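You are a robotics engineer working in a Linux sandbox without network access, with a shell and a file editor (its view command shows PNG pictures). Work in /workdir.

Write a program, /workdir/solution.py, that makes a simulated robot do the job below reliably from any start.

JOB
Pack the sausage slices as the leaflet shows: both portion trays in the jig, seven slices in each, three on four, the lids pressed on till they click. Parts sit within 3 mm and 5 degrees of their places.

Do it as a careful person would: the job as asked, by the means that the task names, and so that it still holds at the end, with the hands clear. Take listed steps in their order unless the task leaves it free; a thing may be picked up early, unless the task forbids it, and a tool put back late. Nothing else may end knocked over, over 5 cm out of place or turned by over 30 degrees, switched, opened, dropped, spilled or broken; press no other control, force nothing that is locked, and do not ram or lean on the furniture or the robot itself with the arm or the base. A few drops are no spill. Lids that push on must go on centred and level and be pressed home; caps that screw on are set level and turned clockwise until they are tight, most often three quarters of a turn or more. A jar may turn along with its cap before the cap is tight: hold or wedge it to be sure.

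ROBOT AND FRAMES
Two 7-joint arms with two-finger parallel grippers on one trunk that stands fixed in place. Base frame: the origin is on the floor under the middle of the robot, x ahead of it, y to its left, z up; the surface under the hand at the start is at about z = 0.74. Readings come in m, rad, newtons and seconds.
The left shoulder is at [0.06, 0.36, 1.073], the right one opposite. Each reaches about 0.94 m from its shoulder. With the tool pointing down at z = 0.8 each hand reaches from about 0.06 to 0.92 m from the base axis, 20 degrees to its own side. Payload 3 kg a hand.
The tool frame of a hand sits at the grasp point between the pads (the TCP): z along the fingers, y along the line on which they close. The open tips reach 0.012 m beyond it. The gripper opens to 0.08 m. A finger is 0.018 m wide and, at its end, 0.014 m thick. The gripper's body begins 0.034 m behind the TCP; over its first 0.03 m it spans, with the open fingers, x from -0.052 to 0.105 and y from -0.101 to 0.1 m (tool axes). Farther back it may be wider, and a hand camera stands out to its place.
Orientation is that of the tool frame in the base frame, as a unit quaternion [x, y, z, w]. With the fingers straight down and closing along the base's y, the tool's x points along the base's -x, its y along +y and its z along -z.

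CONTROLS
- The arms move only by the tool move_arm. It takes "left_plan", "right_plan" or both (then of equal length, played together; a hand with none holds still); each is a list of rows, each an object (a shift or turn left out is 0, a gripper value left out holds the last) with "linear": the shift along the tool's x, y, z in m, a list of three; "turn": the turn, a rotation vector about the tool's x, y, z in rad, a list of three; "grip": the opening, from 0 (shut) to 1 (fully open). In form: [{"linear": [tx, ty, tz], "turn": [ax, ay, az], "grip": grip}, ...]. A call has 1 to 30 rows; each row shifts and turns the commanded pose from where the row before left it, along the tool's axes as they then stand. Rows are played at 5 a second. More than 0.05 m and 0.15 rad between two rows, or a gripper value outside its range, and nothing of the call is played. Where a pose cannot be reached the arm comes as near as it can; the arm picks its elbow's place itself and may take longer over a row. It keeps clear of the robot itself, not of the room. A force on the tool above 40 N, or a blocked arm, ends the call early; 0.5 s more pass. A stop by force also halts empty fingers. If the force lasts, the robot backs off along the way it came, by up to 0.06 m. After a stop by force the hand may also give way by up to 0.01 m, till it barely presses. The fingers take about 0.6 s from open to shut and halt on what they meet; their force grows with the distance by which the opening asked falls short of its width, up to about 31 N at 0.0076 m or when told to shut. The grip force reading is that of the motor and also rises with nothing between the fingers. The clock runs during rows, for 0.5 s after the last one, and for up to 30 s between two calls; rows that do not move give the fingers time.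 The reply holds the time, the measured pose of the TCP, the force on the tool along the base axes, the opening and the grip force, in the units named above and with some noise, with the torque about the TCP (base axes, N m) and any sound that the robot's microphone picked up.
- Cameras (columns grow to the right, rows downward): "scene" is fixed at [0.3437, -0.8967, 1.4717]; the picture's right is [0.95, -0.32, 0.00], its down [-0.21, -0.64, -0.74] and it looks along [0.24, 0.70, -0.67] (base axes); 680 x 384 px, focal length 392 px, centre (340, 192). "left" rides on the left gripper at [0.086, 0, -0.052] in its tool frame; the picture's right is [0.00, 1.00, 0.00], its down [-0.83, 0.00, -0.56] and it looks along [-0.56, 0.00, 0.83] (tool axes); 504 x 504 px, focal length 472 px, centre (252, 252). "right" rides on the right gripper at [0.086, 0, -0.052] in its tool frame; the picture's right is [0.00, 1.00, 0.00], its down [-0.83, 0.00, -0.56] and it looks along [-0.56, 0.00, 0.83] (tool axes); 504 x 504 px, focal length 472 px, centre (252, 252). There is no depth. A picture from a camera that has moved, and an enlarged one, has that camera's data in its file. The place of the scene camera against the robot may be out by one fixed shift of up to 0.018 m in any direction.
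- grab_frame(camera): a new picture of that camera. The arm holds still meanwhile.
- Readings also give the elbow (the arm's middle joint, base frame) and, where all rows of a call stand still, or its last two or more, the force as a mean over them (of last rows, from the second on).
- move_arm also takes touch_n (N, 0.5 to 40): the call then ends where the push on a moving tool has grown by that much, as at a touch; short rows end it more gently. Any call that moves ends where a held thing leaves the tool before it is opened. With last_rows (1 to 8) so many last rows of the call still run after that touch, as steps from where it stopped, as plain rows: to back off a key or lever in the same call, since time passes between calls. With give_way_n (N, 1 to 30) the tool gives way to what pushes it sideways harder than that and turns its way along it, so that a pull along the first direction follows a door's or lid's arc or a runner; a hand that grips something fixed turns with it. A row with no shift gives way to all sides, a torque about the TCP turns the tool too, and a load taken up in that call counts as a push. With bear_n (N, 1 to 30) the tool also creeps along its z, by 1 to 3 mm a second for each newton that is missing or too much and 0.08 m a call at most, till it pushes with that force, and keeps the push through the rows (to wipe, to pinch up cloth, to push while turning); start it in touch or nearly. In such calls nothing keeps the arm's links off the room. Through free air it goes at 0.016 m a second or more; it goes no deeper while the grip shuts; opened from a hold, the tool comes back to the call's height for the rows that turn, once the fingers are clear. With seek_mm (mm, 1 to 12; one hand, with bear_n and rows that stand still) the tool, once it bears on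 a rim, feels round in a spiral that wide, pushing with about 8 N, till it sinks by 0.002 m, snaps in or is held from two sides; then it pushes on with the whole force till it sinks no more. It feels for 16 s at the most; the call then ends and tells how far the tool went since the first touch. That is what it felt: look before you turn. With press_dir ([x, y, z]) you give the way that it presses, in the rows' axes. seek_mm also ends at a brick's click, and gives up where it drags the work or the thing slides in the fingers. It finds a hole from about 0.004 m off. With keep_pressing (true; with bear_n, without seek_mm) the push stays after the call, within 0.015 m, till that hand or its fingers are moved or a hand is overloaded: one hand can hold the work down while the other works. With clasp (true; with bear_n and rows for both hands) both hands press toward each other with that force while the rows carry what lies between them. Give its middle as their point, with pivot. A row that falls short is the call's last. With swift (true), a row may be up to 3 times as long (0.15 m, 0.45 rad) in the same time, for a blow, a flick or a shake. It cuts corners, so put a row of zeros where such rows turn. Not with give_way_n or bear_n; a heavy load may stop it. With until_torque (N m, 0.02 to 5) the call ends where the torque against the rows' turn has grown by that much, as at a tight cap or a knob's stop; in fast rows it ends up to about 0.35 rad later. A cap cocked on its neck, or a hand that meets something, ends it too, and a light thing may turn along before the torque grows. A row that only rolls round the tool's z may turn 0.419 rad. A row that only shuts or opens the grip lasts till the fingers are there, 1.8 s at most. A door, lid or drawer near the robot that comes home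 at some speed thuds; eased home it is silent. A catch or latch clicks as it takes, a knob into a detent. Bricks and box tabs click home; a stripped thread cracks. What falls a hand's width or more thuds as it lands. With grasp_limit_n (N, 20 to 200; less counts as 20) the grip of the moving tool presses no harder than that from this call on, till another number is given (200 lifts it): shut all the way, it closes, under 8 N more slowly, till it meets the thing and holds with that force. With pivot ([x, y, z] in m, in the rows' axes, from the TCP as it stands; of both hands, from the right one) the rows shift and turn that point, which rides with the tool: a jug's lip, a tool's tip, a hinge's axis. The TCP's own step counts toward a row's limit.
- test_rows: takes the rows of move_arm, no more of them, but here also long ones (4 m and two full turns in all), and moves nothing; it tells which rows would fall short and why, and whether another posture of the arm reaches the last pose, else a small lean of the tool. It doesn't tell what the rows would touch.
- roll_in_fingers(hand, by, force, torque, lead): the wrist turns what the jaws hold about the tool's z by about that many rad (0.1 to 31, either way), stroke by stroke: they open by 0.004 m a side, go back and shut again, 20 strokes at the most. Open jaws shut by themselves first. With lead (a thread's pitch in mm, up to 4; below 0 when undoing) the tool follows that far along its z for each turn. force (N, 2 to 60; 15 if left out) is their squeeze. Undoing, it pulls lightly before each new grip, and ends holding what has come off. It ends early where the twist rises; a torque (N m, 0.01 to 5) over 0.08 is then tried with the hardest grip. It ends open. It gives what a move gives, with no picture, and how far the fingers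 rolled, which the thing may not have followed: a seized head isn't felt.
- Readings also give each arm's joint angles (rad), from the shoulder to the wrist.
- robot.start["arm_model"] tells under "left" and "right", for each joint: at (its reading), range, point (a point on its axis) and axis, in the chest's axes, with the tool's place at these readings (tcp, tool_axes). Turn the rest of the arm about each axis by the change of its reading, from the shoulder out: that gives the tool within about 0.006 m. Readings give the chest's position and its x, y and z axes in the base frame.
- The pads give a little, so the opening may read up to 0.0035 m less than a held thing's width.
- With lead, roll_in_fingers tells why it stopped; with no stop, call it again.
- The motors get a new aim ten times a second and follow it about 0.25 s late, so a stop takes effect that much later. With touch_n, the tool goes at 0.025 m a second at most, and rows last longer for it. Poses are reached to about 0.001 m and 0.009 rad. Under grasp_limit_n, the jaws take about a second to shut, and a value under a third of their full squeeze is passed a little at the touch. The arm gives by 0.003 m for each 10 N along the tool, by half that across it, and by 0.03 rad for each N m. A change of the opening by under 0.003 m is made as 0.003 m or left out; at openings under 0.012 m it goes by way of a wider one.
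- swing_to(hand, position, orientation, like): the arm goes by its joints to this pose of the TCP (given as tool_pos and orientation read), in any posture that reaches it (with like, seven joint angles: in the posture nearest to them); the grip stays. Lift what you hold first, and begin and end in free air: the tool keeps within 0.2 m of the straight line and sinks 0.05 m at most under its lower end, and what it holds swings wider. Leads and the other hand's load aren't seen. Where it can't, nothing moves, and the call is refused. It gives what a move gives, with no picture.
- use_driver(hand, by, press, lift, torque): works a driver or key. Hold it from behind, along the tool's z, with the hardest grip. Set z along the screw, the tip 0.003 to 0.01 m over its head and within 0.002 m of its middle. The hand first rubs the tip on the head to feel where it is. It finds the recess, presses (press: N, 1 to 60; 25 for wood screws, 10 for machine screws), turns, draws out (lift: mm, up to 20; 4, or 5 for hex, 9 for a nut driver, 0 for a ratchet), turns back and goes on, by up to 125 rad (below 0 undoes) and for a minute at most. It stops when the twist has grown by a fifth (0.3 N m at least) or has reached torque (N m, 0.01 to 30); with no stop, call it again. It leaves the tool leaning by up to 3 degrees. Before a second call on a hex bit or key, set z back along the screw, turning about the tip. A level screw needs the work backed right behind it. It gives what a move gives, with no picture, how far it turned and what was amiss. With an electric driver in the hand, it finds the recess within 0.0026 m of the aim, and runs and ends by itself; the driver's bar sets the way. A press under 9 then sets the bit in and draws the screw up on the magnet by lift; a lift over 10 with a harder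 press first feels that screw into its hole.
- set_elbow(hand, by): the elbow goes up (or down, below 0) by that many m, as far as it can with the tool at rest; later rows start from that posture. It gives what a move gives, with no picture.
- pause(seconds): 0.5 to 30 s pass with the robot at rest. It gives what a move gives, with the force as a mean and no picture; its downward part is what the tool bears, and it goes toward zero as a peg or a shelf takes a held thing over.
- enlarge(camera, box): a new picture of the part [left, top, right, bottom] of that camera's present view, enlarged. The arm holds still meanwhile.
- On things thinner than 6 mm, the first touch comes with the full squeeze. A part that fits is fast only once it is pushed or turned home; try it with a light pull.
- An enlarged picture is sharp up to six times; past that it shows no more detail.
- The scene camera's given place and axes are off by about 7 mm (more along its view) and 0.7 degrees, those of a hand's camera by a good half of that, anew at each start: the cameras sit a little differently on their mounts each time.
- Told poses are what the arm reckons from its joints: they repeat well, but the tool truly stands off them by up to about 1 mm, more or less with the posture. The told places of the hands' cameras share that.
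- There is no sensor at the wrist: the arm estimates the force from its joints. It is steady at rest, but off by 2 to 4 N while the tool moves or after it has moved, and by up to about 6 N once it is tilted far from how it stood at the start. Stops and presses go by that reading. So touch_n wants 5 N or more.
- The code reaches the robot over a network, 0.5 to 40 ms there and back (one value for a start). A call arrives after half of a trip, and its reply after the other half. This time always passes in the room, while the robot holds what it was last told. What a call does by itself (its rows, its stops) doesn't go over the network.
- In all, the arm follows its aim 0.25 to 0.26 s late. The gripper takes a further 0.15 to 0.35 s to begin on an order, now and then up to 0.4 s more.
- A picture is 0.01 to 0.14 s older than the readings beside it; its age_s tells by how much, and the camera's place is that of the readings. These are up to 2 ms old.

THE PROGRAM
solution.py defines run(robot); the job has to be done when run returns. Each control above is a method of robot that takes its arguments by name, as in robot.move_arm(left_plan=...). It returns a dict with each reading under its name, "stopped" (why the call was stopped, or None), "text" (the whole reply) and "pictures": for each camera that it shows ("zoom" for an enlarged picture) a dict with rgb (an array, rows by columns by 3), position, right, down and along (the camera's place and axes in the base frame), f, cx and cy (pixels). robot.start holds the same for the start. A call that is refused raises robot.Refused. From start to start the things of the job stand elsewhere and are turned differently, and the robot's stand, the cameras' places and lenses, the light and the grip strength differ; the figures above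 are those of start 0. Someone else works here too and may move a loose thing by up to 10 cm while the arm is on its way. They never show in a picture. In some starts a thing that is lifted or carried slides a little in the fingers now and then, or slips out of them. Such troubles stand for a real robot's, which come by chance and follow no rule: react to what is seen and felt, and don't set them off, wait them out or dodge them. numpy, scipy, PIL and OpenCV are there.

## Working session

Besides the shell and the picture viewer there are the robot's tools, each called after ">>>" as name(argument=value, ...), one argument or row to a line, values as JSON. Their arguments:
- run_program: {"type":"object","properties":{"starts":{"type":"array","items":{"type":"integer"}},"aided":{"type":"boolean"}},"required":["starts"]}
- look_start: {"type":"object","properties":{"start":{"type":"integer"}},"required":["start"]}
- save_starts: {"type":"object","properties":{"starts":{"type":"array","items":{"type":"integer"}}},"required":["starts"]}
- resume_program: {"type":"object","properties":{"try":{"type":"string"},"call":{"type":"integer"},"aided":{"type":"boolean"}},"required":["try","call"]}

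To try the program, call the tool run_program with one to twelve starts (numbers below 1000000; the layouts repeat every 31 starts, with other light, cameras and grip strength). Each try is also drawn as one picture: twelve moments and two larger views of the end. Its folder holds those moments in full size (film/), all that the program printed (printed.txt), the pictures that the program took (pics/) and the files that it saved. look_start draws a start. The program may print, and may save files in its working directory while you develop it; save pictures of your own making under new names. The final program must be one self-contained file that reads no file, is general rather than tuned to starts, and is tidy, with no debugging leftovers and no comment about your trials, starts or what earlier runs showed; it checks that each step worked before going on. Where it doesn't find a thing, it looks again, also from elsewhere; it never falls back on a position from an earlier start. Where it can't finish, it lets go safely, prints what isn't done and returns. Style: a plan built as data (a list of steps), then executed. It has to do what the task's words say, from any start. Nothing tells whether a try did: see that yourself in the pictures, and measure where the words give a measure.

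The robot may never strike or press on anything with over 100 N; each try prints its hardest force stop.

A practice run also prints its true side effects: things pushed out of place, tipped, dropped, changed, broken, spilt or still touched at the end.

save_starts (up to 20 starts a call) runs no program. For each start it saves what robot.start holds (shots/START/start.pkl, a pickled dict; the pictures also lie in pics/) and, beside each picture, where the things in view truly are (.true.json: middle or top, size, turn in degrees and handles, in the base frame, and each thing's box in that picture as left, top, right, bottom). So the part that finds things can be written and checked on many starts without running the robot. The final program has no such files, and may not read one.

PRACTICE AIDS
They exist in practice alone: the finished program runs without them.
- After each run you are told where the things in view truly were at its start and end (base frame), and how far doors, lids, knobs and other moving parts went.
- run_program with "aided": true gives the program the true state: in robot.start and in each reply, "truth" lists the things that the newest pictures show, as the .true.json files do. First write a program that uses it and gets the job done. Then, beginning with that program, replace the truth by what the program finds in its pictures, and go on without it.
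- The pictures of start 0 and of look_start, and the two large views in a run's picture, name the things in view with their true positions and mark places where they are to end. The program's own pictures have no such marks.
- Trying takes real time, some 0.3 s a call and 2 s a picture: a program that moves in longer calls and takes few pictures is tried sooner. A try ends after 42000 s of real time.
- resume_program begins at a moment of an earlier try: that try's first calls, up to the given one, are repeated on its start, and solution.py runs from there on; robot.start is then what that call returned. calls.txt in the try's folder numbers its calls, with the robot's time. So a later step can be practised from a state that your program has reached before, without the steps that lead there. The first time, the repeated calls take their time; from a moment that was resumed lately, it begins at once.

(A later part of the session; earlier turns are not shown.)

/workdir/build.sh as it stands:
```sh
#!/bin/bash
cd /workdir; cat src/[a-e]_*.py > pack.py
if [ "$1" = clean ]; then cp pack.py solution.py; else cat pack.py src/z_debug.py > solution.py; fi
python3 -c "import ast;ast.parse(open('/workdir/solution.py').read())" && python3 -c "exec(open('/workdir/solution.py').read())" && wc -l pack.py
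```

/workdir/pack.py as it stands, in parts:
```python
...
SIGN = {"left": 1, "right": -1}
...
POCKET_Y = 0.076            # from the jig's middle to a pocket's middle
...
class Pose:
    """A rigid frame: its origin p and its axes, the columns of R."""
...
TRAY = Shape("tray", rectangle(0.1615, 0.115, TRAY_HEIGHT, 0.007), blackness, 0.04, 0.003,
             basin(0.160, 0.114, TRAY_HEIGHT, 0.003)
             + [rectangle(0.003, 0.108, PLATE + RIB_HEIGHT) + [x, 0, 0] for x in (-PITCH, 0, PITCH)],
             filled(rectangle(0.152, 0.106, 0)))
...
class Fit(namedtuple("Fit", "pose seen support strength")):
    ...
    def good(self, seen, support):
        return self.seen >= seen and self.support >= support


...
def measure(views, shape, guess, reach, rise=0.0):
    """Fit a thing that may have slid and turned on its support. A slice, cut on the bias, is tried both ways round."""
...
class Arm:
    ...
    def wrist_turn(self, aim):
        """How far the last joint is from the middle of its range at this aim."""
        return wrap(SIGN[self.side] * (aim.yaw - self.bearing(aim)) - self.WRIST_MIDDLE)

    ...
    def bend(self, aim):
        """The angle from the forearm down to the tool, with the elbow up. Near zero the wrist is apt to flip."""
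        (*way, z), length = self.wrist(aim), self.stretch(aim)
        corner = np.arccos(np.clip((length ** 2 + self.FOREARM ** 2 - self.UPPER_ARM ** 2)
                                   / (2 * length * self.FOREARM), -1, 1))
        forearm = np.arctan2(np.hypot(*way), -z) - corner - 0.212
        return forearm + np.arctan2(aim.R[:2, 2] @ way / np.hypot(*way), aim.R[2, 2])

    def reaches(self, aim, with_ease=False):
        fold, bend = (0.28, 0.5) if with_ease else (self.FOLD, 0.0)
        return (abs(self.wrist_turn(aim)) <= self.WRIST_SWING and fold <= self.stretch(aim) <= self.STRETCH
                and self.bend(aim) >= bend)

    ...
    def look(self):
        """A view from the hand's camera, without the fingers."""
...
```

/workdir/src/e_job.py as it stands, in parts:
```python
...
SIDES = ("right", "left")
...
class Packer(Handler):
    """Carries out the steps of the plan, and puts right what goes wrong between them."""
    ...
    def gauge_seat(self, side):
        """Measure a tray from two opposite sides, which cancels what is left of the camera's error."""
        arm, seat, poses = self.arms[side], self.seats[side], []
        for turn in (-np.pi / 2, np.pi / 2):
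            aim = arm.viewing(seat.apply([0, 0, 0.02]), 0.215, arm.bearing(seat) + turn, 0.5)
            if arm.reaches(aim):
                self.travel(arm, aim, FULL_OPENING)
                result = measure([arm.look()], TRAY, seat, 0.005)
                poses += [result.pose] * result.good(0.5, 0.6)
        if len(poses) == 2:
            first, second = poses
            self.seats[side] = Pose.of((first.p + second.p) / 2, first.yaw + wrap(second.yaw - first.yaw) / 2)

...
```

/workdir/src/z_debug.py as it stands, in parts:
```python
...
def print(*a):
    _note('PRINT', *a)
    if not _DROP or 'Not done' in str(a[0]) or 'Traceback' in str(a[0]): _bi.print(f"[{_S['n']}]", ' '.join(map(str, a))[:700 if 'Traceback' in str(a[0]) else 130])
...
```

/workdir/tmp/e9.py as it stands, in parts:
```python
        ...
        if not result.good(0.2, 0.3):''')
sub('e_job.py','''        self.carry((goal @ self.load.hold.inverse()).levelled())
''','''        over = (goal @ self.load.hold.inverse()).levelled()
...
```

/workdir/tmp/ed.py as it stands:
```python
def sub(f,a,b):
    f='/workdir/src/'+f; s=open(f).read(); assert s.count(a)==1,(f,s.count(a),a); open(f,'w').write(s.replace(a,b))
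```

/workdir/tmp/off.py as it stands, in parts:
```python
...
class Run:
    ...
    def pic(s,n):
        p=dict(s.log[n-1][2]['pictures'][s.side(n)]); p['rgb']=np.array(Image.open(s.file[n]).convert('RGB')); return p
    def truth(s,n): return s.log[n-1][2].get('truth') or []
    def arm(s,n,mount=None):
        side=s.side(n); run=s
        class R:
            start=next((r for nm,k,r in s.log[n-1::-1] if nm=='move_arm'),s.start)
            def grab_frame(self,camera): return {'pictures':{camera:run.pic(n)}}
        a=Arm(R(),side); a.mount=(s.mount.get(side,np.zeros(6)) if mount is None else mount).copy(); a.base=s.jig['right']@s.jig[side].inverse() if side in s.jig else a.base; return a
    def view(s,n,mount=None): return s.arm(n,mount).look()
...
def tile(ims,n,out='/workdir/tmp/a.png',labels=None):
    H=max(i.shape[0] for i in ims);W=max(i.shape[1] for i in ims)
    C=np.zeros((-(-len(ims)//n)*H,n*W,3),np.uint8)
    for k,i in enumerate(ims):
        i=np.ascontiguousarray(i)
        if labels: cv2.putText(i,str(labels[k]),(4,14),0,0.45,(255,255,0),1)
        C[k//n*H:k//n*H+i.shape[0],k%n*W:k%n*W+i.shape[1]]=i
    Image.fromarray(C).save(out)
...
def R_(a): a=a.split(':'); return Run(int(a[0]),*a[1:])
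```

>>> run_program(
  starts=[12,13,15,16],
  aided=true,
)

```text
start 12: the program ran to its end; ended at 1696 s after 889 calls; force stops 0; side effects: none; picture: runs/028_start12/film.png
truly, at the start (base frame, m): portion tray middle [0.567, 0.161, 0.756], turned -87.0 degrees; frozen sausage slice middle [0.772, 0.336, 0.749], turned -2.0 degrees; frozen sausage slice middle [0.766, 0.275, 0.749], turned 176.0 degrees; frozen sausage slice middle [0.774, 0.214, 0.749], turned 3.0 degrees; frozen sausage slice middle [0.773, 0.153, 0.749], turned -178.0 degrees; frozen sausage slice middle [0.771, 0.092, 0.749], turned 3.0 degrees; frozen sausage slice middle [0.775, 0.031, 0.749], turned 176.0 degrees; frozen sausage slice middle [0.775, -0.03, 0.749], turned -4.0 degrees; portion tray middle [0.525, -0.295, 0.756], turned -101.0 degrees; frozen sausage slice middle [0.769, -0.15, 0.749], turned -2.0 degrees; frozen sausage slice middle [0.76, -0.21, 0.749], turned 178.0 degrees; frozen sausage slice middle [0.755, -0.271, 0.749], turned -6.0 degrees; frozen sausage slice middle [0.756, -0.332, 0.749], turned 174.0 degrees; frozen sausage slice middle [0.746, -0.392, 0.749], turned -9.0 degrees; frozen sausage slice middle [0.744, -0.453, 0.749], turned 175.0 degrees; frozen sausage slice middle [0.732, -0.514, 0.749], turned -3.0 degrees
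truly, at the end (base frame, m): portion tray middle [0.582, -0.002, 0.76], turned -90.0 degrees; frozen sausage slice middle [0.62, -0.002, 0.764], turned -89.0 degrees; frozen sausage slice middle [0.525, -0.155, 0.753], turned -91.0 degrees; frozen sausage slice middle [0.64, -0.155, 0.753], turned -90.0 degrees; frozen sausage slice middle [0.562, -0.156, 0.753], turned -90.0 degrees; frozen sausage slice middle [0.563, -0.002, 0.753], turned -90.0 degrees; frozen sausage slice middle [0.601, -0.003, 0.753], turned -90.0 degrees; frozen sausage slice middle [0.582, -0.002, 0.764], turned -90.0 degrees; portion tray middle [0.582, -0.156, 0.76], turned -90.0 degrees; frozen sausage slice middle [0.582, -0.155, 0.764], turned -90.0 degrees; frozen sausage slice middle [0.62, -0.155, 0.764], turned -90.0 degrees; frozen sausage slice middle [0.544, -0.155, 0.764], turned -91.0 degrees; frozen sausage slice middle [0.639, -0.002, 0.753], turned -90.0 degrees; frozen sausage slice middle [0.601, -0.155, 0.753], turned -90.0 degrees; frozen sausage slice middle [0.524, -0.002, 0.753], turned -90.0 degrees; frozen sausage slice middle [0.544, -0.001, 0.764], turned -90.0 degrees
[889] le "solution.py", line 1466, in run
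    try: _run(_Proxy(robot))
         ~~~~^^^^^^^^^^^^^^^
  File "solution.py", line 1347, in run
    packer.done[step] = getattr(packer, step.action)(step)
                        ~~~~~~~~~~~~~~~~~~~~~~~~~~~~^^^^^^
  File "solution.py", line 1416, in g
    r = f(self, *a, **k)
  File "solution.py", line 1166, in set_lid
    self.gauge_seat(step.side)
    ~~~~~~~~~~~~~~~^^^^^^^^^^^
  File "solution.py", line 1416, in g
    r = f(self, *a, **k)
  File "solution.py", line 1160, in gauge_seat
    poses += [result.pose] * result.good(0.5, 0.6)
             ~~~~~~~~~~~~~~^~~~~~~~~~~~~~~~~~~~~~~
TypeError: can't multiply sequence by non-int of type 'numpy.bool'

start 13: the program ran to its end; ended at 1494 s after 802 calls; force stops 0; side effects: none; picture: runs/028_start13/film.png
truly, at the start (base frame, m): portion tray middle [0.561, 0.098, 0.756], turned -81.0 degrees; frozen sausage slice middle [0.821, 0.295, 0.749], turned -1.0 degrees; frozen sausage slice middle [0.816, 0.234, 0.749], turned 177.0 degrees; frozen sausage slice middle [0.825, 0.173, 0.749], turned 4.0 degrees; frozen sausage slice middle [0.824, 0.112, 0.749], turned -177.0 degrees; frozen sausage slice middle [0.824, 0.051, 0.749], turned 4.0 degrees; frozen sausage slice middle [0.829, -0.01, 0.749], turned 177.0 degrees; frozen sausage slice middle [0.829, -0.071, 0.749], turned -3.0 degrees; portion tray middle [0.645, -0.386, 0.756], turned 8.0 degrees; frozen sausage slice middle [0.822, -0.194, 0.749], turned 5.0 degrees; frozen sausage slice middle [0.821, -0.255, 0.749], turned -175.0 degrees; frozen sausage slice middle [0.823, -0.316, 0.749], turned 1.0 degrees; frozen sausage slice middle [0.832, -0.377, 0.749], turned -179.0 degrees; frozen sausage slice middle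 [0.83, -0.438, 0.749], turned -2.0 degrees; frozen sausage slice middle [0.835, -0.498, 0.749], turned -178.0 degrees; frozen sausage slice middle [0.831, -0.56, 0.749], turned 4.0 degrees
truly, at the end (base frame, m): portion tray middle [0.632, -0.053, 0.76], turned -90.0 degrees; frozen sausage slice middle [0.614, -0.052, 0.753], turned -90.0 degrees; frozen sausage slice middle [0.575, -0.053, 0.753], turned -89.0 degrees; frozen sausage slice middle [0.689, -0.052, 0.753], turned -90.0 degrees; frozen sausage slice middle [0.67, -0.204, 0.764], turned -90.0 degrees; frozen sausage slice middle [0.594, -0.053, 0.764], turned -90.0 degrees; frozen sausage slice middle [0.67, -0.053, 0.764], turned -90.0 degrees; frozen sausage slice middle [0.633, -0.053, 0.764], turned -90.0 degrees; portion tray middle [0.632, -0.204, 0.76], turned 90.0 degrees; frozen sausage slice middle [0.652, -0.052, 0.753], turned -91.0 degrees; frozen sausage slice middle [0.689, -0.203, 0.753], turned -90.0 degrees; frozen sausage slice middle [0.575, -0.203, 0.753], turned -88.0 degrees; frozen sausage slice middle [0.614, -0.203, 0.753], turned -90.0 degrees; frozen sausage slice middle [0.652, -0.204, 0.753], turned -90.0 degrees; frozen sausage slice middle [0.594, -0.203, 0.764], turned -90.0 degrees; frozen sausage slice middle [0.632, -0.204, 0.764], turned -89.0 degrees
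[802] le "solution.py", line 1466, in run
    try: _run(_Proxy(robot))
         ~~~~^^^^^^^^^^^^^^^
  File "solution.py", line 1347, in run
    packer.done[step] = getattr(packer, step.action)(step)
                        ~~~~~~~~~~~~~~~~~~~~~~~~~~~~^^^^^^
  File "solution.py", line 1416, in g
    r = f(self, *a, **k)
  File "solution.py", line 1166, in set_lid
    self.gauge_seat(step.side)
    ~~~~~~~~~~~~~~~^^^^^^^^^^^
  File "solution.py", line 1416, in g
    r = f(self, *a, **k)
  File "solution.py", line 1160, in gauge_seat
    poses += [result.pose] * result.good(0.5, 0.6)
             ~~~~~~~~~~~~~~^~~~~~~~~~~~~~~~~~~~~~~
TypeError: can't multiply sequence by non-int of type 'numpy.bool'

start 15: the program ran to its end; ended at 1344 s after 730 calls; force stops 0; side effects: none; picture: runs/028_start15/film.png
truly, at the start (base frame, m): portion tray middle [0.482, 0.15, 0.756], turned -63.0 degrees; frozen sausage slice middle [0.772, 0.336, 0.749], turned -2.0 degrees; frozen sausage slice middle [0.766, 0.275, 0.749], turned 176.0 degrees; frozen sausage slice middle [0.774, 0.214, 0.749], turned 3.0 degrees; frozen sausage slice middle [0.773, 0.153, 0.749], turned -178.0 degrees; frozen sausage slice middle [0.771, 0.092, 0.749], turned 3.0 degrees; frozen sausage slice middle [0.775, 0.031, 0.749], turned 176.0 degrees; frozen sausage slice middle [0.775, -0.03, 0.749], turned -4.0 degrees; portion tray middle [0.495, -0.325, 0.756], turned -85.0 degrees; frozen sausage slice middle [0.771, -0.128, 0.749], turned 4.0 degrees; frozen sausage slice middle [0.767, -0.189, 0.749], turned -176.0 degrees; frozen sausage slice middle [0.768, -0.25, 0.749], turned -1.0 degrees; frozen sausage slice middle [0.775, -0.311, 0.749], turned 179.0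 degrees; frozen sausage slice middle [0.771, -0.372, 0.749], turned -4.0 degrees; frozen sausage slice middle [0.775, -0.433, 0.749], turned -180.0 degrees; frozen sausage slice middle [0.768, -0.494, 0.749], turned 2.0 degrees
truly, at the end (base frame, m): portion tray middle [0.582, -0.003, 0.76], turned -90.0 degrees; frozen sausage slice middle [0.581, -0.155, 0.764], turned -90.0 degrees; frozen sausage slice middle [0.525, -0.155, 0.753], turned -90.0 degrees; frozen sausage slice middle [0.641, -0.155, 0.753], turned -90.0 degrees; frozen sausage slice middle [0.601, -0.004, 0.753], turned -91.0 degrees; frozen sausage slice middle [0.543, -0.155, 0.764], turned -90.0 degrees; frozen sausage slice middle [0.62, -0.155, 0.764], turned -90.0 degrees; frozen sausage slice middle [0.581, -0.003, 0.764], turned -89.0 degrees; portion tray middle [0.582, -0.156, 0.76], turned -90.0 degrees; frozen sausage slice middle [0.62, -0.003, 0.764], turned -90.0 degrees; frozen sausage slice middle [0.563, -0.003, 0.753], turned -90.0 degrees; frozen sausage slice middle [0.525, -0.003, 0.753], turned -90.0 degrees; frozen sausage slice middle [0.601, -0.155, 0.753], turned -91.0 degrees; frozen sausage slice middle [0.563, -0.155, 0.753], turned -90.0 degrees; frozen sausage slice middle [0.64, -0.003, 0.753], turned -91.0 degrees; frozen sausage slice middle [0.544, -0.003, 0.764], turned -90.0 degrees
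[730] le "solution.py", line 1466, in run
    try: _run(_Proxy(robot))
         ~~~~^^^^^^^^^^^^^^^
  File "solution.py", line 1347, in run
    packer.done[step] = getattr(packer, step.action)(step)
                        ~~~~~~~~~~~~~~~~~~~~~~~~~~~~^^^^^^
  File "solution.py", line 1416, in g
    r = f(self, *a, **k)
  File "solution.py", line 1166, in set_lid
    self.gauge_seat(step.side)
    ~~~~~~~~~~~~~~~^^^^^^^^^^^
  File "solution.py", line 1416, in g
    r = f(self, *a, **k)
  File "solution.py", line 1160, in gauge_seat
    poses += [result.pose] * result.good(0.5, 0.6)
             ~~~~~~~~~~~~~~^~~~~~~~~~~~~~~~~~~~~~~
TypeError: can't multiply sequence by non-int of type 'numpy.bool'

start 16: the program ran to its end; ended at 1154 s after 654 calls; force stops 0; side effects: none; picture: runs/028_start16/film.png
truly, at the start (base frame, m): portion tray middle [0.535, 0.133, 0.756], turned -113.0 degrees; frozen sausage slice middle [0.833, 0.312, 0.749], turned -3.0 degrees; frozen sausage slice middle [0.826, 0.251, 0.749], turned 175.0 degrees; frozen sausage slice middle [0.833, 0.189, 0.749], turned 2.0 degrees; frozen sausage slice middle [0.83, 0.129, 0.749], turned -179.0 degrees; frozen sausage slice middle [0.827, 0.068, 0.749], turned 2.0 degrees; frozen sausage slice middle [0.83, 0.007, 0.749], turned 175.0 degrees; frozen sausage slice middle [0.829, -0.054, 0.749], turned -5.0 degrees; portion tray middle [0.607, -0.37, 0.756], turned 93.0 degrees; frozen sausage slice middle [0.825, -0.212, 0.749], turned 5.0 degrees; frozen sausage slice middle [0.823, -0.273, 0.749], turned -175.0 degrees; frozen sausage slice middle [0.826, -0.334, 0.749], turned 1.0 degrees; frozen sausage slice middle [0.835, -0.394, 0.749], turned -179.0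 degrees; frozen sausage slice middle [0.832, -0.456, 0.749], turned -2.0 degrees; frozen sausage slice middle [0.837, -0.516, 0.749], turned -178.0 degrees; frozen sausage slice middle [0.833, -0.578, 0.749], turned 4.0 degrees
truly, at the end (base frame, m): portion tray middle [0.632, -0.052, 0.76], turned -90.0 degrees; frozen sausage slice middle [0.689, -0.053, 0.753], turned -92.0 degrees; frozen sausage slice middle [0.575, -0.051, 0.753], turned -90.0 degrees; frozen sausage slice middle [0.595, -0.203, 0.764], turned -90.0 degrees; frozen sausage slice middle [0.671, -0.203, 0.764], turned -91.0 degrees; frozen sausage slice middle [0.633, -0.203, 0.764], turned -91.0 degrees; frozen sausage slice middle [0.67, -0.052, 0.764], turned -90.0 degrees; frozen sausage slice middle [0.594, -0.052, 0.764], turned -90.0 degrees; portion tray middle [0.632, -0.204, 0.76], turned 90.0 degrees; frozen sausage slice middle [0.613, -0.052, 0.753], turned -90.0 degrees; frozen sausage slice middle [0.689, -0.204, 0.753], turned -90.0 degrees; frozen sausage slice middle [0.575, -0.204, 0.753], turned -89.0 degrees; frozen sausage slice middle [0.613, -0.204, 0.753], turned -91.0 degrees; frozen sausage slice middle [0.651, -0.204, 0.753], turned -90.0 degrees; frozen sausage slice middle [0.65, -0.052, 0.753], turned -91.0 degrees; frozen sausage slice middle [0.632, -0.053, 0.764], turned -90.0 degrees
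[654] le "solution.py", line 1466, in run
    try: _run(_Proxy(robot))
         ~~~~^^^^^^^^^^^^^^^
  File "solution.py", line 1347, in run
    packer.done[step] = getattr(packer, step.action)(step)
                        ~~~~~~~~~~~~~~~~~~~~~~~~~~~~^^^^^^
  File "solution.py", line 1416, in g
    r = f(self, *a, **k)
  File "solution.py", line 1166, in set_lid
    self.gauge_seat(step.side)
    ~~~~~~~~~~~~~~~^^^^^^^^^^^
  File "solution.py", line 1416, in g
    r = f(self, *a, **k)
  File "solution.py", line 1160, in gauge_seat
    poses += [result.pose] * result.good(0.5, 0.6)
             ~~~~~~~~~~~~~~^~~~~~~~~~~~~~~~~~~~~~~
TypeError: can't multiply sequence by non-int of type 'numpy.bool'
```

```bash
cd /workdir/tmp && cat > e1.py <<'EOF'
from ed import sub
f='e_job.py'
sub(f,'''        arm, seat, poses = self.arms[side], self.seats[side], []
''','''        arm, seat, fits = self.arms[side], self.seats[side], []
''')
sub(f,'''                result = measure([arm.look()], TRAY, seat, 0.005)
                poses += [result.pose] * result.good(0.5, 0.6)
        if len(poses) == 2:
''','''                fits.append(measure([arm.look()], TRAY, seat, 0.005))
        poses = [result.pose for result in fits if result.good(0.5, 0.6)]
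        if len(poses) == 2:
''')
EOF
python3 e1.py && cd .. && ./build.sh && cd tmp && cat > t1.py <<'EOF'
from off import *
for run in ('28:12','28:13','28:15','28:16'):
    r=R_(run); n=len(r.log)
    class Rob:
        start=r.start
    P=Packer(Rob()); P.jig=r.jig['right']
    for side in SIDES:
        P.seats[side]=P.jig@Pose([0,SIGN[side]*POCKET_Y,0])
        aims=[]
        P.travel=lambda arm,aim,o: aims.append(aim)
        P.arms[side].look=lambda: r.view(n)
        s0=P.seats[side]; P.gauge_seat(side)
        print(run,side,(P.seats[side].p-s0.p)*1000,[(np.round(a.p,3).tolist(),round(P.arms[side].bend(a),2),round(P.arms[side].wrist_turn(a),2),P.arms[side].reaches(a,True)) for a in aims])
EOF
python3 t1.py; for s in 12 13 15 16; do echo == $s; grep -h 'PRINT\|SWING\|real' ../runs/028_start$s/notes.txt | grep -v 'TEST DROP' | cut -c1-150; grep -c DRAG ../runs/028_start$s/notes.txt; done
```

```text
1355 pack.py
28:12 right [ 1.1976 -2.1111  0.    ] [([0.592, -0.183, 0.891], np.float64(0.77), np.float64(2.3), np.True_), ([0.57, -0.126, 0.891], np.float64(0.77), np.float64(-0.73), np.True_)]
28:12 left [0. 0. 0.] [([0.563, -0.027, 0.891], np.float64(0.88), np.float64(-0.74), np.True_), ([0.598, 0.023, 0.891], np.float64(0.88), np.float64(2.31), np.True_)]
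28:13 right [0.9226 0.0379 0.    ] [([0.64, -0.234, 0.891], np.float64(0.81), np.float64(2.3), np.True_), ([0.624, -0.175, 0.891], np.float64(0.81), np.float64(-0.73), np.True_)]
28:13 left [0. 0. 0.] [([0.613, -0.077, 0.891], np.float64(1.01), np.float64(-0.74), np.True_), ([0.649, -0.028, 0.891], np.float64(1.01), np.float64(2.31), np.True_)]
28:15 right [ 1.4368 -1.5576 -0.    ] [([0.591, -0.182, 0.892], np.float64(0.77), np.float64(2.3), np.True_), ([0.569, -0.125, 0.892], np.float64(0.77), np.float64(-0.73), np.True_)]
28:15 left [0. 0. 0.] [([0.562, -0.027, 0.892], np.float64(0.87), np.float64(-0.74), np.True_), ([0.597, 0.023, 0.892], np.float64(0.87), np.float64(2.31), np.True_)]
28:16 right [ 1.1225 -0.0718 -0.    ] [([0.639, -0.234, 0.891], np.float64(0.81), np.float64(2.3), np.True_), ([0.623, -0.175, 0.891], np.float64(0.81), np.float64(-0.73), np.True_)]
28:16 left [0. 0. 0.] [([0.613, -0.077, 0.891], np.float64(1.01), np.float64(-0.74), np.True_), ([0.649, -0.028, 0.891], np.float64(1.01), np.float64(2.31), np.True_)]
== 12
[ 373] PRINT lay_slice left 0 1.5: the slice isn't between the fingers
[ 889] PRINT le "solution.py", line 1466, in run
[ 889] real 1867 s drops 7
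18
== 13
[ 802] PRINT le "solution.py", line 1466, in run
[ 802] real 1570 s drops 6
13
== 15
[ 210] PRINT lay_slice right 0 1.5: the slice isn't between the fingers
[ 730] PRINT le "solution.py", line 1466, in run
[ 730] real 1418 s drops 6
12
== 16
[ 654] PRINT le "solution.py", line 1466, in run
[ 654] real 1159 s drops 3
6
```

>>> run_program(
  starts=[17,18,19,44],
  aided=true,
)

```text
start 17: the program ran to its end; ended at 1806 s after 858 calls; force stops 0; side effects: none; picture: runs/029_start17/film.png
truly, at the start (base frame, m): portion tray middle [0.596, 0.158, 0.756], turned -89.0 degrees; frozen sausage slice middle [0.772, 0.336, 0.749], turned -2.0 degrees; frozen sausage slice middle [0.766, 0.275, 0.749], turned 176.0 degrees; frozen sausage slice middle [0.774, 0.214, 0.749], turned 3.0 degrees; frozen sausage slice middle [0.773, 0.153, 0.749], turned -178.0 degrees; frozen sausage slice middle [0.771, 0.092, 0.749], turned 4.0 degrees; frozen sausage slice middle [0.775, 0.031, 0.749], turned 176.0 degrees; frozen sausage slice middle [0.775, -0.03, 0.749], turned -4.0 degrees; portion tray middle [0.546, -0.35, 0.756], turned -62.0 degrees; frozen sausage slice middle [0.771, -0.128, 0.749], turned 4.0 degrees; frozen sausage slice middle [0.767, -0.189, 0.749], turned -176.0 degrees; frozen sausage slice middle [0.768, -0.25, 0.749], turned -1.0 degrees; frozen sausage slice middle [0.776, -0.311, 0.749], turned 179.0 degrees; frozen sausage slice middle [0.771, -0.372, 0.749], turned -4.0 degrees; frozen sausage slice middle [0.775, -0.433, 0.749], turned -180.0 degrees; frozen sausage slice middle [0.769, -0.494, 0.749], turned 2.0 degrees
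truly, at the end (base frame, m): portion tray middle [0.582, -0.003, 0.76], turned -90.0 degrees; frozen sausage slice middle [0.583, -0.154, 0.764], turned -89.0 degrees; frozen sausage slice middle [0.525, -0.154, 0.753], turned -90.0 degrees; frozen sausage slice middle [0.601, -0.003, 0.753], turned -90.0 degrees; frozen sausage slice middle [0.543, -0.153, 0.764], turned -90.0 degrees; frozen sausage slice middle [0.621, -0.154, 0.764], turned -90.0 degrees; portion tray middle [0.582, -0.154, 0.76], turned -90.0 degrees; frozen sausage slice middle [0.771, -0.128, 0.749], turned 4.0 degrees; frozen sausage slice middle [0.562, -0.003, 0.753], turned -90.0 degrees; frozen sausage slice middle [0.525, -0.003, 0.753], turned -91.0 degrees; frozen sausage slice middle [0.64, -0.003, 0.753], turned -90.0 degrees; frozen sausage slice middle [0.583, -0.143, 0.777], turned -73.0 degrees; tray lid middle [0.569, 0.367, 0.751], turned 159.0 degrees; tray lid middle [0.567, -0.565, 0.751], turned -145.0 degrees; slice sheet middle [0.771, 0.153, 0.746], turned -90.0 degrees
[858] ling of the above exception, another exception occurred:

Traceback (most recent call last):
  File "solution.py", line 1466, in run
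    try: _run(_Proxy(robot))
         ~~~~^^^^^^^^^^^^^^^
  File "solution.py", line 1345, in run
    packer.put_right()
    ~~~~~~~~~~~~~~~~^^
  File "solution.py", line 1243, in put_right
    self.rescue(thing)
    ~~~~~~~~~~~^^^^^^^
  File "solution.py", line 1416, in g
    r = f(self, *a, **k)
  File "solution.py", line 1257, in rescue
    self.locate(thing)
    ~~~~~~~~~~~^^^^^^^
  File "solution.py", line 1454, in _l
    if 'found' in str(t): raise RuntimeError('NOT FOUND')
                          ^^^^^^^^^^^^^^^^^^^^^^^^^^^^^^^
RuntimeError: NOT FOUND

start 18: the program ran to its end; ended at 1533 s after 848 calls; force stops 0; side effects: none; picture: runs/029_start18/film.png
truly, at the start (base frame, m): portion tray middle [0.604, 0.107, 0.756], turned -94.0 degrees; frozen sausage slice middle [0.837, 0.289, 0.749], turned -2.0 degrees; frozen sausage slice middle [0.83, 0.228, 0.749], turned 176.0 degrees; frozen sausage slice middle [0.838, 0.167, 0.749], turned 3.0 degrees; frozen sausage slice middle [0.836, 0.106, 0.749], turned -179.0 degrees; frozen sausage slice middle [0.833, 0.045, 0.749], turned 3.0 degrees; frozen sausage slice middle [0.837, -0.016, 0.749], turned 176.0 degrees; frozen sausage slice middle [0.836, -0.077, 0.749], turned -4.0 degrees; portion tray middle [0.607, -0.404, 0.756], turned 170.0 degrees; frozen sausage slice middle [0.812, -0.189, 0.749], turned 5.0 degrees; frozen sausage slice middle [0.81, -0.25, 0.749], turned -175.0 degrees; frozen sausage slice middle [0.812, -0.311, 0.749], turned 0.0 degrees; frozen sausage slice middle [0.821, -0.372, 0.749], turned -180.0 degrees; frozen sausage slice middle [0.817, -0.433, 0.749], turned -3.0 degrees; frozen sausage slice middle [0.822, -0.494, 0.749],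 turned -179.0 degrees; frozen sausage slice middle [0.817, -0.555, 0.749], turned 3.0 degrees
truly, at the end (base frame, m): portion tray middle [0.632, -0.053, 0.76], turned -90.0 degrees; frozen sausage slice middle [0.633, -0.204, 0.764], turned -90.0 degrees; frozen sausage slice middle [0.689, -0.052, 0.753], turned -90.0 degrees; frozen sausage slice middle [0.594, -0.203, 0.764], turned -90.0 degrees; frozen sausage slice middle [0.671, -0.204, 0.764], turned -90.0 degrees; frozen sausage slice middle [0.67, -0.052, 0.764], turned -90.0 degrees; frozen sausage slice middle [0.631, -0.052, 0.764], turned -90.0 degrees; frozen sausage slice middle [0.593, -0.052, 0.764], turned -90.0 degrees; portion tray middle [0.632, -0.204, 0.76], turned 90.0 degrees; frozen sausage slice middle [0.612, -0.053, 0.753], turned -90.0 degrees; frozen sausage slice middle [0.689, -0.204, 0.753], turned -91.0 degrees; frozen sausage slice middle [0.574, -0.204, 0.753], turned -89.0 degrees; frozen sausage slice middle [0.613, -0.203, 0.753], turned -89.0 degrees; frozen sausage slice middle [0.652, -0.204, 0.753], turned -90.0 degrees; frozen sausage slice middle [0.574, -0.053, 0.753], turned -89.0 degrees; frozen sausage slice middle [0.651, -0.052, 0.753], turned -90.0 degrees

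start 19: the program ran to its end; ended at 1789 s after 984 calls; force stops 0; side effects: none; picture: runs/029_start19/film.png
truly, at the start (base frame, m): portion tray middle [0.399, 0.04, 0.756], turned 169.0 degrees; frozen sausage slice middle [0.774, 0.338, 0.749], turned -1.0 degrees; frozen sausage slice middle [0.769, 0.277, 0.749], turned 177.0 degrees; frozen sausage slice middle [0.778, 0.216, 0.749], turned 4.0 degrees; frozen sausage slice middle [0.777, 0.155, 0.749], turned -177.0 degrees; frozen sausage slice middle [0.776, 0.094, 0.749], turned 4.0 degrees; frozen sausage slice middle [0.782, 0.033, 0.749], turned 177.0 degrees; frozen sausage slice middle [0.782, -0.028, 0.749], turned -3.0 degrees; portion tray middle [0.594, -0.346, 0.756], turned -99.0 degrees; frozen sausage slice middle [0.772, -0.199, 0.749], turned 5.0 degrees; frozen sausage slice middle [0.769, -0.26, 0.749], turned -175.0 degrees; frozen sausage slice middle [0.771, -0.321, 0.749], turned 0.0 degrees; frozen sausage slice middle [0.78, -0.381, 0.749], turned -180.0 degrees; frozen sausage slice middle [0.777, -0.443, 0.749], turned -3.0 degrees; frozen sausage slice middle [0.781, -0.503, 0.749], turned -179.0 degrees; frozen sausage slice middle [0.776, -0.565, 0.749], turned 3.0 degrees
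truly, at the end (base frame, m): portion tray middle [0.582, -0.052, 0.76], turned 90.0 degrees; frozen sausage slice middle [0.774, 0.338, 0.749], turned -1.0 degrees; frozen sausage slice middle [0.64, -0.052, 0.753], turned -91.0 degrees; frozen sausage slice middle [0.563, -0.052, 0.753], turned -90.0 degrees; frozen sausage slice middle [0.601, -0.053, 0.753], turned -90.0 degrees; frozen sausage slice middle [0.778, 0.094, 0.749], turned 4.0 degrees; frozen sausage slice middle [0.782, 0.032, 0.749], turned 177.0 degrees; frozen sausage slice middle [0.782, -0.028, 0.749], turned -3.0 degrees; portion tray middle [0.582, -0.205, 0.76], turned -90.0 degrees; frozen sausage slice middle [0.544, -0.204, 0.764], turned -91.0 degrees; frozen sausage slice middle [0.64, -0.204, 0.753], turned -91.0 degrees; frozen sausage slice middle [0.524, -0.205, 0.753], turned -89.0 degrees; frozen sausage slice middle [0.563, -0.205, 0.753], turned -91.0 degrees; frozen sausage slice middle [0.602, -0.205, 0.753], turned -88.0 degrees; frozen sausage slice middle [0.525, -0.053, 0.753], turned -89.0 degrees; frozen sausage slice middle [0.62, -0.205, 0.764], turned -89.0 degrees
[984] Not done: lay_slice right 1 0; lay_slice left 1 -1; lay_slice left 1 1; lay_slice left 1 0; set_lid right; press_lid right; set_li

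start 44: the program ran to its end; ended at 1537 s after 869 calls; force stops 0; side effects: none; picture: runs/029_start44/film.png
truly, at the start (base frame, m): portion tray middle [0.561, 0.098, 0.756], turned -81.0 degrees; frozen sausage slice middle [0.821, 0.295, 0.749], turned -1.0 degrees; frozen sausage slice middle [0.816, 0.234, 0.749], turned 177.0 degrees; frozen sausage slice middle [0.825, 0.173, 0.749], turned 4.0 degrees; frozen sausage slice middle [0.825, 0.112, 0.749], turned -177.0 degrees; frozen sausage slice middle [0.824, 0.051, 0.749], turned 4.0 degrees; frozen sausage slice middle [0.829, -0.01, 0.749], turned 177.0 degrees; frozen sausage slice middle [0.829, -0.071, 0.749], turned -3.0 degrees; portion tray middle [0.645, -0.386, 0.756], turned 8.0 degrees; frozen sausage slice middle [0.822, -0.194, 0.749], turned 5.0 degrees; frozen sausage slice middle [0.82, -0.255, 0.749], turned -175.0 degrees; frozen sausage slice middle [0.823, -0.316, 0.749], turned 1.0 degrees; frozen sausage slice middle [0.832, -0.377, 0.749], turned -179.0 degrees; frozen sausage slice middle [0.83, -0.438, 0.749], turned -2.0 degrees; frozen sausage slice middle [0.835, -0.499, 0.749], turned -178.0 degrees; frozen sausage slice middle [0.831, -0.56, 0.749], turned 4.0 degrees
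truly, at the end (base frame, m): portion tray middle [0.632, -0.053, 0.76], turned -90.0 degrees; frozen sausage slice middle [0.651, -0.053, 0.753], turned -90.0 degrees; frozen sausage slice middle [0.69, -0.053, 0.753], turned -90.0 degrees; frozen sausage slice middle [0.613, -0.053, 0.753], turned -90.0 degrees; frozen sausage slice middle [0.67, -0.204, 0.764], turned -89.0 degrees; frozen sausage slice middle [0.594, -0.053, 0.764], turned -89.0 degrees; frozen sausage slice middle [0.67, -0.053, 0.764], turned -89.0 degrees; frozen sausage slice middle [0.632, -0.053, 0.764], turned -91.0 degrees; portion tray middle [0.632, -0.205, 0.76], turned 90.0 degrees; frozen sausage slice middle [0.594, -0.204, 0.764], turned -90.0 degrees; frozen sausage slice middle [0.69, -0.204, 0.753], turned -90.0 degrees; frozen sausage slice middle [0.574, -0.204, 0.753], turned -89.0 degrees; frozen sausage slice middle [0.612, -0.204, 0.753], turned -90.0 degrees; frozen sausage slice middle [0.651, -0.205, 0.753], turned -90.0 degrees; frozen sausage slice middle [0.575, -0.053, 0.753], turned -89.0 degrees; frozen sausage slice middle [0.633, -0.204, 0.764], turned -92.0 degrees
```

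```bash
cd /workdir && for s in 17 19; do echo == $s; grep -n 'PRINT\|stray\|DRAG\|rescue' runs/029_start$s/notes.txt | tail -42 | cut -c1-170; done
```

```text
== 17
191:[ 433] PRINT lay_slice left 0 0.5: the left arm was stopped: TEST DROP left the tool
192:[ 435] rescue slice
193:[ 445]     stray slice 9s [771.0, 154.0, 748.0] [-178.0, -0.0, -0.0] ERR [-1.0, 1.5, -1.0] -0.2 tilt 0/0
210:[ 478]     DRAG [600.0, -4.0, 753.0] [0.9, 0.9, 0.0] 0.4
247:[ 537]     DRAG [621.0, -156.0, 763.0] [-0.3, 2.5, -0.0] -1.1
252:[ 544]     DRAG [544.0, -154.0, 763.0] [0.0, 1.5, -0.0] -1.2
275:[ 578] PRINT lay_slice left 1 -1: the right arm was stopped: TEST DROP left the tool
276:[ 580] rescue slice
277:[ 589]     stray slice 8s NONE
279:[ 598]     stray slice 9s NONE
281:[ 607]     stray slice 7s NONE
282:[ 615]     stray slice 7s NONE
284:[ 624]     stray slice 9s NONE
285:[ 632]     stray slice 9s NONE
286:[ 640]     stray slice 9s NONE
287:[ 648]     stray slice 8s NONE
288:[ 657]     stray slice 9s NONE
290:[ 667]     stray slice 8s NONE
291:[ 675]     stray slice 8s NONE
293:[ 687]     stray slice 9s NONE
295:[ 696]     stray slice 6s NONE
296:[ 704]     stray slice 4s NONE
297:[ 712]     stray slice 9s NONE
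299:[ 723]     stray slice 8s NONE
300:[ 731]     stray slice 5s NONE
301:[ 741]     stray slice 8s NONE
302:[ 750]     stray slice 9s NONE
304:[ 760]     stray slice 9s NONE
305:[ 768]     stray slice 7s NONE
306:[ 778]     stray slice 7s NONE
307:[ 787]     stray slice 9s NONE
308:[ 795]     stray slice 9s NONE
309:[ 804]     stray slice 9s NONE
311:[ 814]     stray slice 11s NONE
312:[ 822]     stray slice 9s NONE
313:[ 833]     stray slice 7s NONE
314:[ 842]     stray slice 9s NONE
315:[ 850]     stray slice 8s NONE
316:[ 858]     stray slice 7s NONE
317:[ 858] PRINT ling of the above exception, another exception occurred:
327:    self.rescue(thing)
331:  File "solution.py", line 1257, in rescue
== 19
30:[ 122]     stray tray 3s NONE
31:[ 131]     stray tray 3s NONE
32:[ 139]     stray tray 4s NONE
33:[ 148]     stray tray 4s NONE
35:[ 157]     stray tray 3s NONE
36:[ 165]     stray tray 3s [774.0, 12.0, 733.0] [-89.0, 0.0, 13.0] no truth
37:[ 174]     stray tray 3s NONE
38:[ 183]     stray tray 3s NONE
39:[ 191]     stray tray 4s NONE
41:[ 200]     stray tray 4s NONE
42:[ 208]     stray tray 4s [794.0, -546.0, 726.0] [2.0, -2.0, 2.0] no truth
43:[ 217]     stray tray 4s NONE
44:[ 225]     stray tray 4s [565.0, -211.0, 734.0] [0.0, -0.0, 22.0] ERR [-16.9, -13.2, -11.2] 0.2 tilt 22/0
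45:[ 233]     stray tray 3s NONE
46:[ 242]     stray tray 3s NONE
48:[ 251]     stray tray 4s [399.0, 40.0, 740.0] [79.0, -0.0, -0.0] ERR [0.3, 0.4, -0.2] -0.1 tilt 0/0
49:[ 259]     stray tray 4s [400.0, 39.0, 740.0] [79.0, -0.0, -0.0] ERR [0.8, -0.6, -0.1] 0.1 tilt 0/0
56:[ 269] PRINT load_tray left: the right arm was stopped: TEST DROP left the tool
57:[ 271] rescue tray
58:[ 280]     stray tray 4s [583.0, -53.0, 745.0] [0.0, -0.0, -0.0] ERR [1.8, -0.6, 0.6] 0.1 tilt 0/0
81:[ 327]     DRAG [524.0, -205.0, 754.0] [-0.6, 0.8, -0.0] -2.2
108:[ 374]     DRAG [563.0, -203.0, 754.0] [0.7, -1.1, -0.0] -0.4
137:[ 422]     DRAG [523.0, -52.0, 754.0] [0.1, 0.2, -0.0] -2.5
152:[ 453]     DRAG [640.0, -54.0, 754.0] [0.7, 1.1, -0.0] 3.3
164:[ 472] PRINT lay_slice left 0 -0.5: the left arm was stopped: TEST DROP left the tool
165:[ 474] rescue slice
166:[ 483]     stray slice 8s [581.0, -31.0, 771.0] [-84.0, 19.0, 0.0] ERR [0.6, 0.1, 1.0] 0.2 tilt 19/19
193:[ 521]     DRAG [563.0, -54.0, 754.0] [0.1, 1.5, -0.0] 0.8
218:[ 557] PRINT lay_slice right 1 -1: the right arm was stopped: TEST DROP left the tool
219:[ 559] rescue slice
220:[ 568]     stray slice 9s [720.0, -228.0, 756.0] [-26.0, 9.0, -5.0] ERR [1.2, -0.2, 0.8] 0.1 tilt 10/10
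221:[ 576]     stray slice 9s [719.0, -228.0, 755.0] [-26.0, 10.0, -5.0] ERR [-0.1, -0.3, -0.1] -0.1 tilt 11/10
255:[ 623]     DRAG [623.0, -202.0, 764.0] [-1.5, -1.5, -0.0] 0.1
282:[ 688] PRINT lay_slice right 1 0: no slice could be taken upright
305:[ 738] PRINT lay_slice right 1 0: the left arm was stopped: TEST DROP left the tool
306:[ 740] rescue slice
307:[ 749]     stray slice 9s [778.0, 100.0, 749.0] [-91.0, 0.0, 0.0] ERR [0.7, 0.5, -0.0] -0.6 tilt 0/0
333:[ 817] PRINT lay_slice right 1 0: no slice could be taken upright
355:[ 872] PRINT lay_slice right 1 0: no slice could be taken upright
377:[ 924] PRINT lay_slice right 1 0: no slice could be taken upright
399:[ 982] PRINT lay_slice right 1 0: no slice could be taken upright
401:[ 984] PRINT Not done: lay_slice right 1 0; lay_slice left 1 -1; lay_slice left 1 1; lay_slice left 1 0; set_lid right; press_lid right; set_lid left; press_lid left;
```

```bash
cd /workdir && sed -n '1,50p' runs/029_start19/notes.txt | cut -c1-170; echo ...; sed -n '256,283p' runs/029_start19/notes.txt | cut -c1-170;  echo; sed -n '268,278p' runs/029_start17/notes.txt | cut -c1-170; cd tmp; python3 - <<'EOF'
from off import *
r=R_('29:17')
ns=[n for n in r.file if 580<n<=589]
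print(ns,[t for t in r.truth(589) if t['centre'][2]>0.77])
tile([r.pic(n)['rgb'] for n in ns],2)
EOF
```

```text
[   0] calibrate  right
[   5]     measure jig moved [-0.0, -0.1, -0.8] 0.0 seen 1.00 sup 1.00 
[   8]     right STOP stopped in row 20 (right hand): the force on the tool changed by as much as was asked; the commanded pose now lies on the row's line, as far along a
[  28]     fit jig moved [-5.4, -1.8, -0.0] -0.0 seen 0.51 sup 0.91 
[  28]     mount [-0.1, -2.1, -1.4, 4.7, -4.4, 0.2] jig [581.89, -129.02, 745.3] 0.00157
[  28] calibrate  left
[  32]     left STOP stopped in row 21 (left hand): the force on the tool changed by as much as was asked; the commanded pose now lies on the row's line, as far along as 
[  48]     fit jig moved [-1.4, -0.5, -0.0] -0.1 seen 0.46 sup 0.99 
[  48]     mount [3.0, 1.0, -2.5, -1.5, -2.7, 2.4] jig [580.47, -129.55, 743.8] -0.00052
[  48] survey 
[  77]     measure sheet moved [1.6, -0.1, 0.0] -0.3 seen 0.18 sup 0.82 
[  77]     measure sheet moved [-0.3, 0.2, 0.0] -0.8 seen 0.22 sup 0.89 
[  77]     found {'jig': 1, 'tray': 2, 'slice': 14, 'lid': 2, 'sheet': 2}
[  77] load_tray  right
[  79]     measure tray moved [-0.9, -0.1, 0.0] 0.1 seen 1.00 sup 0.97 ERR [0.2, -0.9, 1.3] 0.1 tilt 0/0
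[  82]     measure tray moved [2.0, 0.5, -0.0] 0.0 seen 0.33 sup 0.96 ERR [2.2, -0.4, 1.3] 0.2 tilt 0/0
[  82]     grasp right [586.0, -402.0, 767.0] [-9.0, -0.0, 0.0] open 0.028 hold [-0.0, 56.0, -26.0]
[  85]     pinch 0.003 19.8
[  89]     right STOP stopped in row 11 (right hand): the force on the tool changed by as much as was asked; the commanded pose now lies on the row's line, as far along a
[  95]     right STOP stopped in row 12 (right hand): the force on the tool changed by as much as was asked; the commanded pose now lies on the row's line, as far along a
[  95] check_pack right
[  98]     measure tray moved [1.0, 0.3, 0.0] 0.4 seen 1.00 sup 0.91 ERR [1.0, -0.7, 1.3] 0.5 tilt 0/0
[  98] load_tray  left
[ 100]     measure tray moved [-1.9, 4.0, 0.0] -0.1 seen 1.00 sup 0.23 no truth
[ 102]     measure tray moved [2.5, -4.4, -0.0] -0.7 seen 1.00 sup 0.32 no truth
[ 104]     measure tray moved [3.2, 0.2, -0.0] -0.6 seen 1.00 sup 0.23 no truth
[ 104] PRINT load_tray left: a tray is no longer where it was seen
[ 104] rescue tray
[ 113]     stray tray 4s NONE
[ 122]     stray tray 3s NONE
[ 131]     stray tray 3s NONE
[ 139]     stray tray 4s NONE
[ 148]     stray tray 4s NONE
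[ 149]     elbow right [334.0, -255.0, 1216.0] 
[ 157]     stray tray 3s NONE
[ 165]     stray tray 3s [774.0, 12.0, 733.0] [-89.0, 0.0, 13.0] no truth
[ 174]     stray tray 3s NONE
[ 183]     stray tray 3s NONE
[ 191]     stray tray 4s NONE
[ 192]     elbow right [350.0, -264.0, 1188.0] 
[ 200]     stray tray 4s NONE
[ 208]     stray tray 4s [794.0, -546.0, 726.0] [2.0, -2.0, 2.0] no truth
[ 217]     stray tray 4s NONE
[ 225]     stray tray 4s [565.0, -211.0, 734.0] [0.0, -0.0, 22.0] ERR [-16.9, -13.2, -11.2] 0.2 tilt 22/0
[ 233]     stray tray 3s NONE
[ 242]     stray tray 3s NONE
[ 243]     elbow right [260.0, -224.0, 1293.0] 
[ 251]     stray tray 4s [399.0, 40.0, 740.0] [79.0, -0.0, -0.0] ERR [0.3, 0.4, -0.2] -0.1 tilt 0/0
[ 259]     stray tray 4s [400.0, 39.0, 740.0] [79.0, -0.0, -0.0] ERR [0.8, -0.6, -0.1] 0.1 tilt 0/0
[ 259] load_tray  left
...
[ 627]     right STOP stopped in row 7 (right hand): the force on the tool changed by as much as was asked; the commanded pose now lies on the row's line, as far along as
[ 631]     measure tray moved [0.1, 0.9, 0.0] -0.0 seen 1.00 sup 1.00 ERR [0.1, 0.9, 1.3] 0.1 tilt 0/0
[ 631]     best_fit slice moved [-0.2, 0.4, 0.0] -0.7 seen 1.00 sup 0.92 ERR [-0.6, 0.2, 0.3] 0.4 tilt 0/0
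[ 631]     best_fit slice moved [-0.3, 0.0, 0.0] 0.5 seen 1.00 sup 0.95 ERR [0.3, 0.9, 0.3] -0.4 tilt 0/0
[ 631] lay_slice  right 1 0
[ 633]     elbow left [-22.0, 393.0, 1387.0] 
[ 635]     measure slice moved [-1.0, 0.7, 0.0] 0.2 seen 1.00 sup 0.96 ERR [0.6, 0.8, 1.3] 0.0 tilt 0/0
[ 637]     measure slice moved [-0.8, -0.2, 0.0] 0.0 seen 1.00 sup 0.96 ERR [-0.2, 0.6, 1.3] 0.0 tilt 0/0
[ 637]     grasp left [777.0, 95.0, 759.0] [4.0, -0.0, -0.0] open 0.046 hold [-0.0, -0.0, -9.0]
[ 643]     pinch 0.031 10.4
[ 643] set_down
[ 650]     measure slice moved [-0.9, 0.6, 0.0] 0.1 seen 1.00 sup 0.96 ERR [-1.1, 0.7, 1.3] -0.4 tilt 0/0
[ 652]     measure slice moved [-0.1, 0.1, 0.0] 0.0 seen 1.00 sup 0.96 ERR [-1.1, 0.8, 1.3] -0.4 tilt 0/0
[ 652]     grasp left [777.0, 95.0, 759.0] [4.0, -0.0, -0.0] open 0.046 hold [0.0, 0.0, -9.0]
[ 655]     pinch 0.031 9.4
[ 655] set_down
[ 663]     measure slice moved [-0.5, -0.1, 0.0] 0.1 seen 1.00 sup 0.98 ERR [1.1, -0.1, 1.3] -0.2 tilt 0/0
[ 665]     measure slice moved [-0.2, 0.1, -0.0] 0.0 seen 1.00 sup 0.98 ERR [0.9, 0.0, 1.3] -0.2 tilt 0/0
[ 665]     grasp left [777.0, 94.0, 759.0] [-176.0, -0.0, 0.0] open 0.046 hold [-0.0, -0.0, -9.0]
[ 668]     pinch 0.031 9.5
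[ 668] set_down
[ 675]     measure slice moved [-0.1, -0.3, -0.0] -0.0 seen 1.00 sup 0.98 ERR [0.9, -0.3, 1.3] -0.2 tilt 0/0
[ 677]     measure slice moved [0.2, 0.2, 0.0] -0.0 seen 1.00 sup 0.98 ERR [1.1, -0.1, 1.3] -0.3 tilt 0/0
[ 677]     grasp left [778.0, 94.0, 759.0] [-176.0, -0.0, 0.0] open 0.046 hold [-0.0, -0.0, -9.0]
[ 681]     pinch 0.031 10.3
[ 681] set_down
[ 688] PRINT lay_slice right 1 0: no slice could be taken upright
[ 688] lay_slice  right 1 0

[ 567]     best_fit slice moved [0.5, -0.7, 0.0] 1.0 seen 1.00 sup 0.96 ERR [-0.3, 0.3, -0.9] 0.1 tilt 0/0
[ 567] lay_slice  left 1 -1
[ 570]     measure slice moved [0.7, -0.1, -0.0] 0.1 seen 1.00 sup 1.00 ERR [0.7, 1.5, 0.1] 0.1 tilt 0/0
[ 572]     measure slice moved [-0.0, -0.5, -0.0] -0.0 seen 1.00 sup 0.99 ERR [0.7, 1.0, 0.1] 0.1 tilt 0/0
[ 572]     grasp right [770.0, -492.0, 758.0] [-178.0, 0.0, 0.0] open 0.042 hold [0.0, 0.0, -9.0]
[ 576]     pinch 0.0307 13.6
[ 578]     right STOP TEST DROP left the tool  [556.0, -92.6, 802.9] [-0.3, -0.5, -0.7] 0.0447
[ 578] PRINT lay_slice left 1 -1: the right arm was stopped: TEST DROP left the tool
[ 580] rescue slice
[ 589]     stray slice 8s NONE
[ 594]     elbow right [265.0, -280.0, 1314.0] 
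[583, 585, 587, 589] [{'name': 'frozen sausage slice', 'centre': [0.583, -0.143, 0.777], 'size': [0.096, 0.034, 0.01], 'yaw': -73.0, 'tilt': 5, 'foot_top_z': [0.768, 0.787]}]
```

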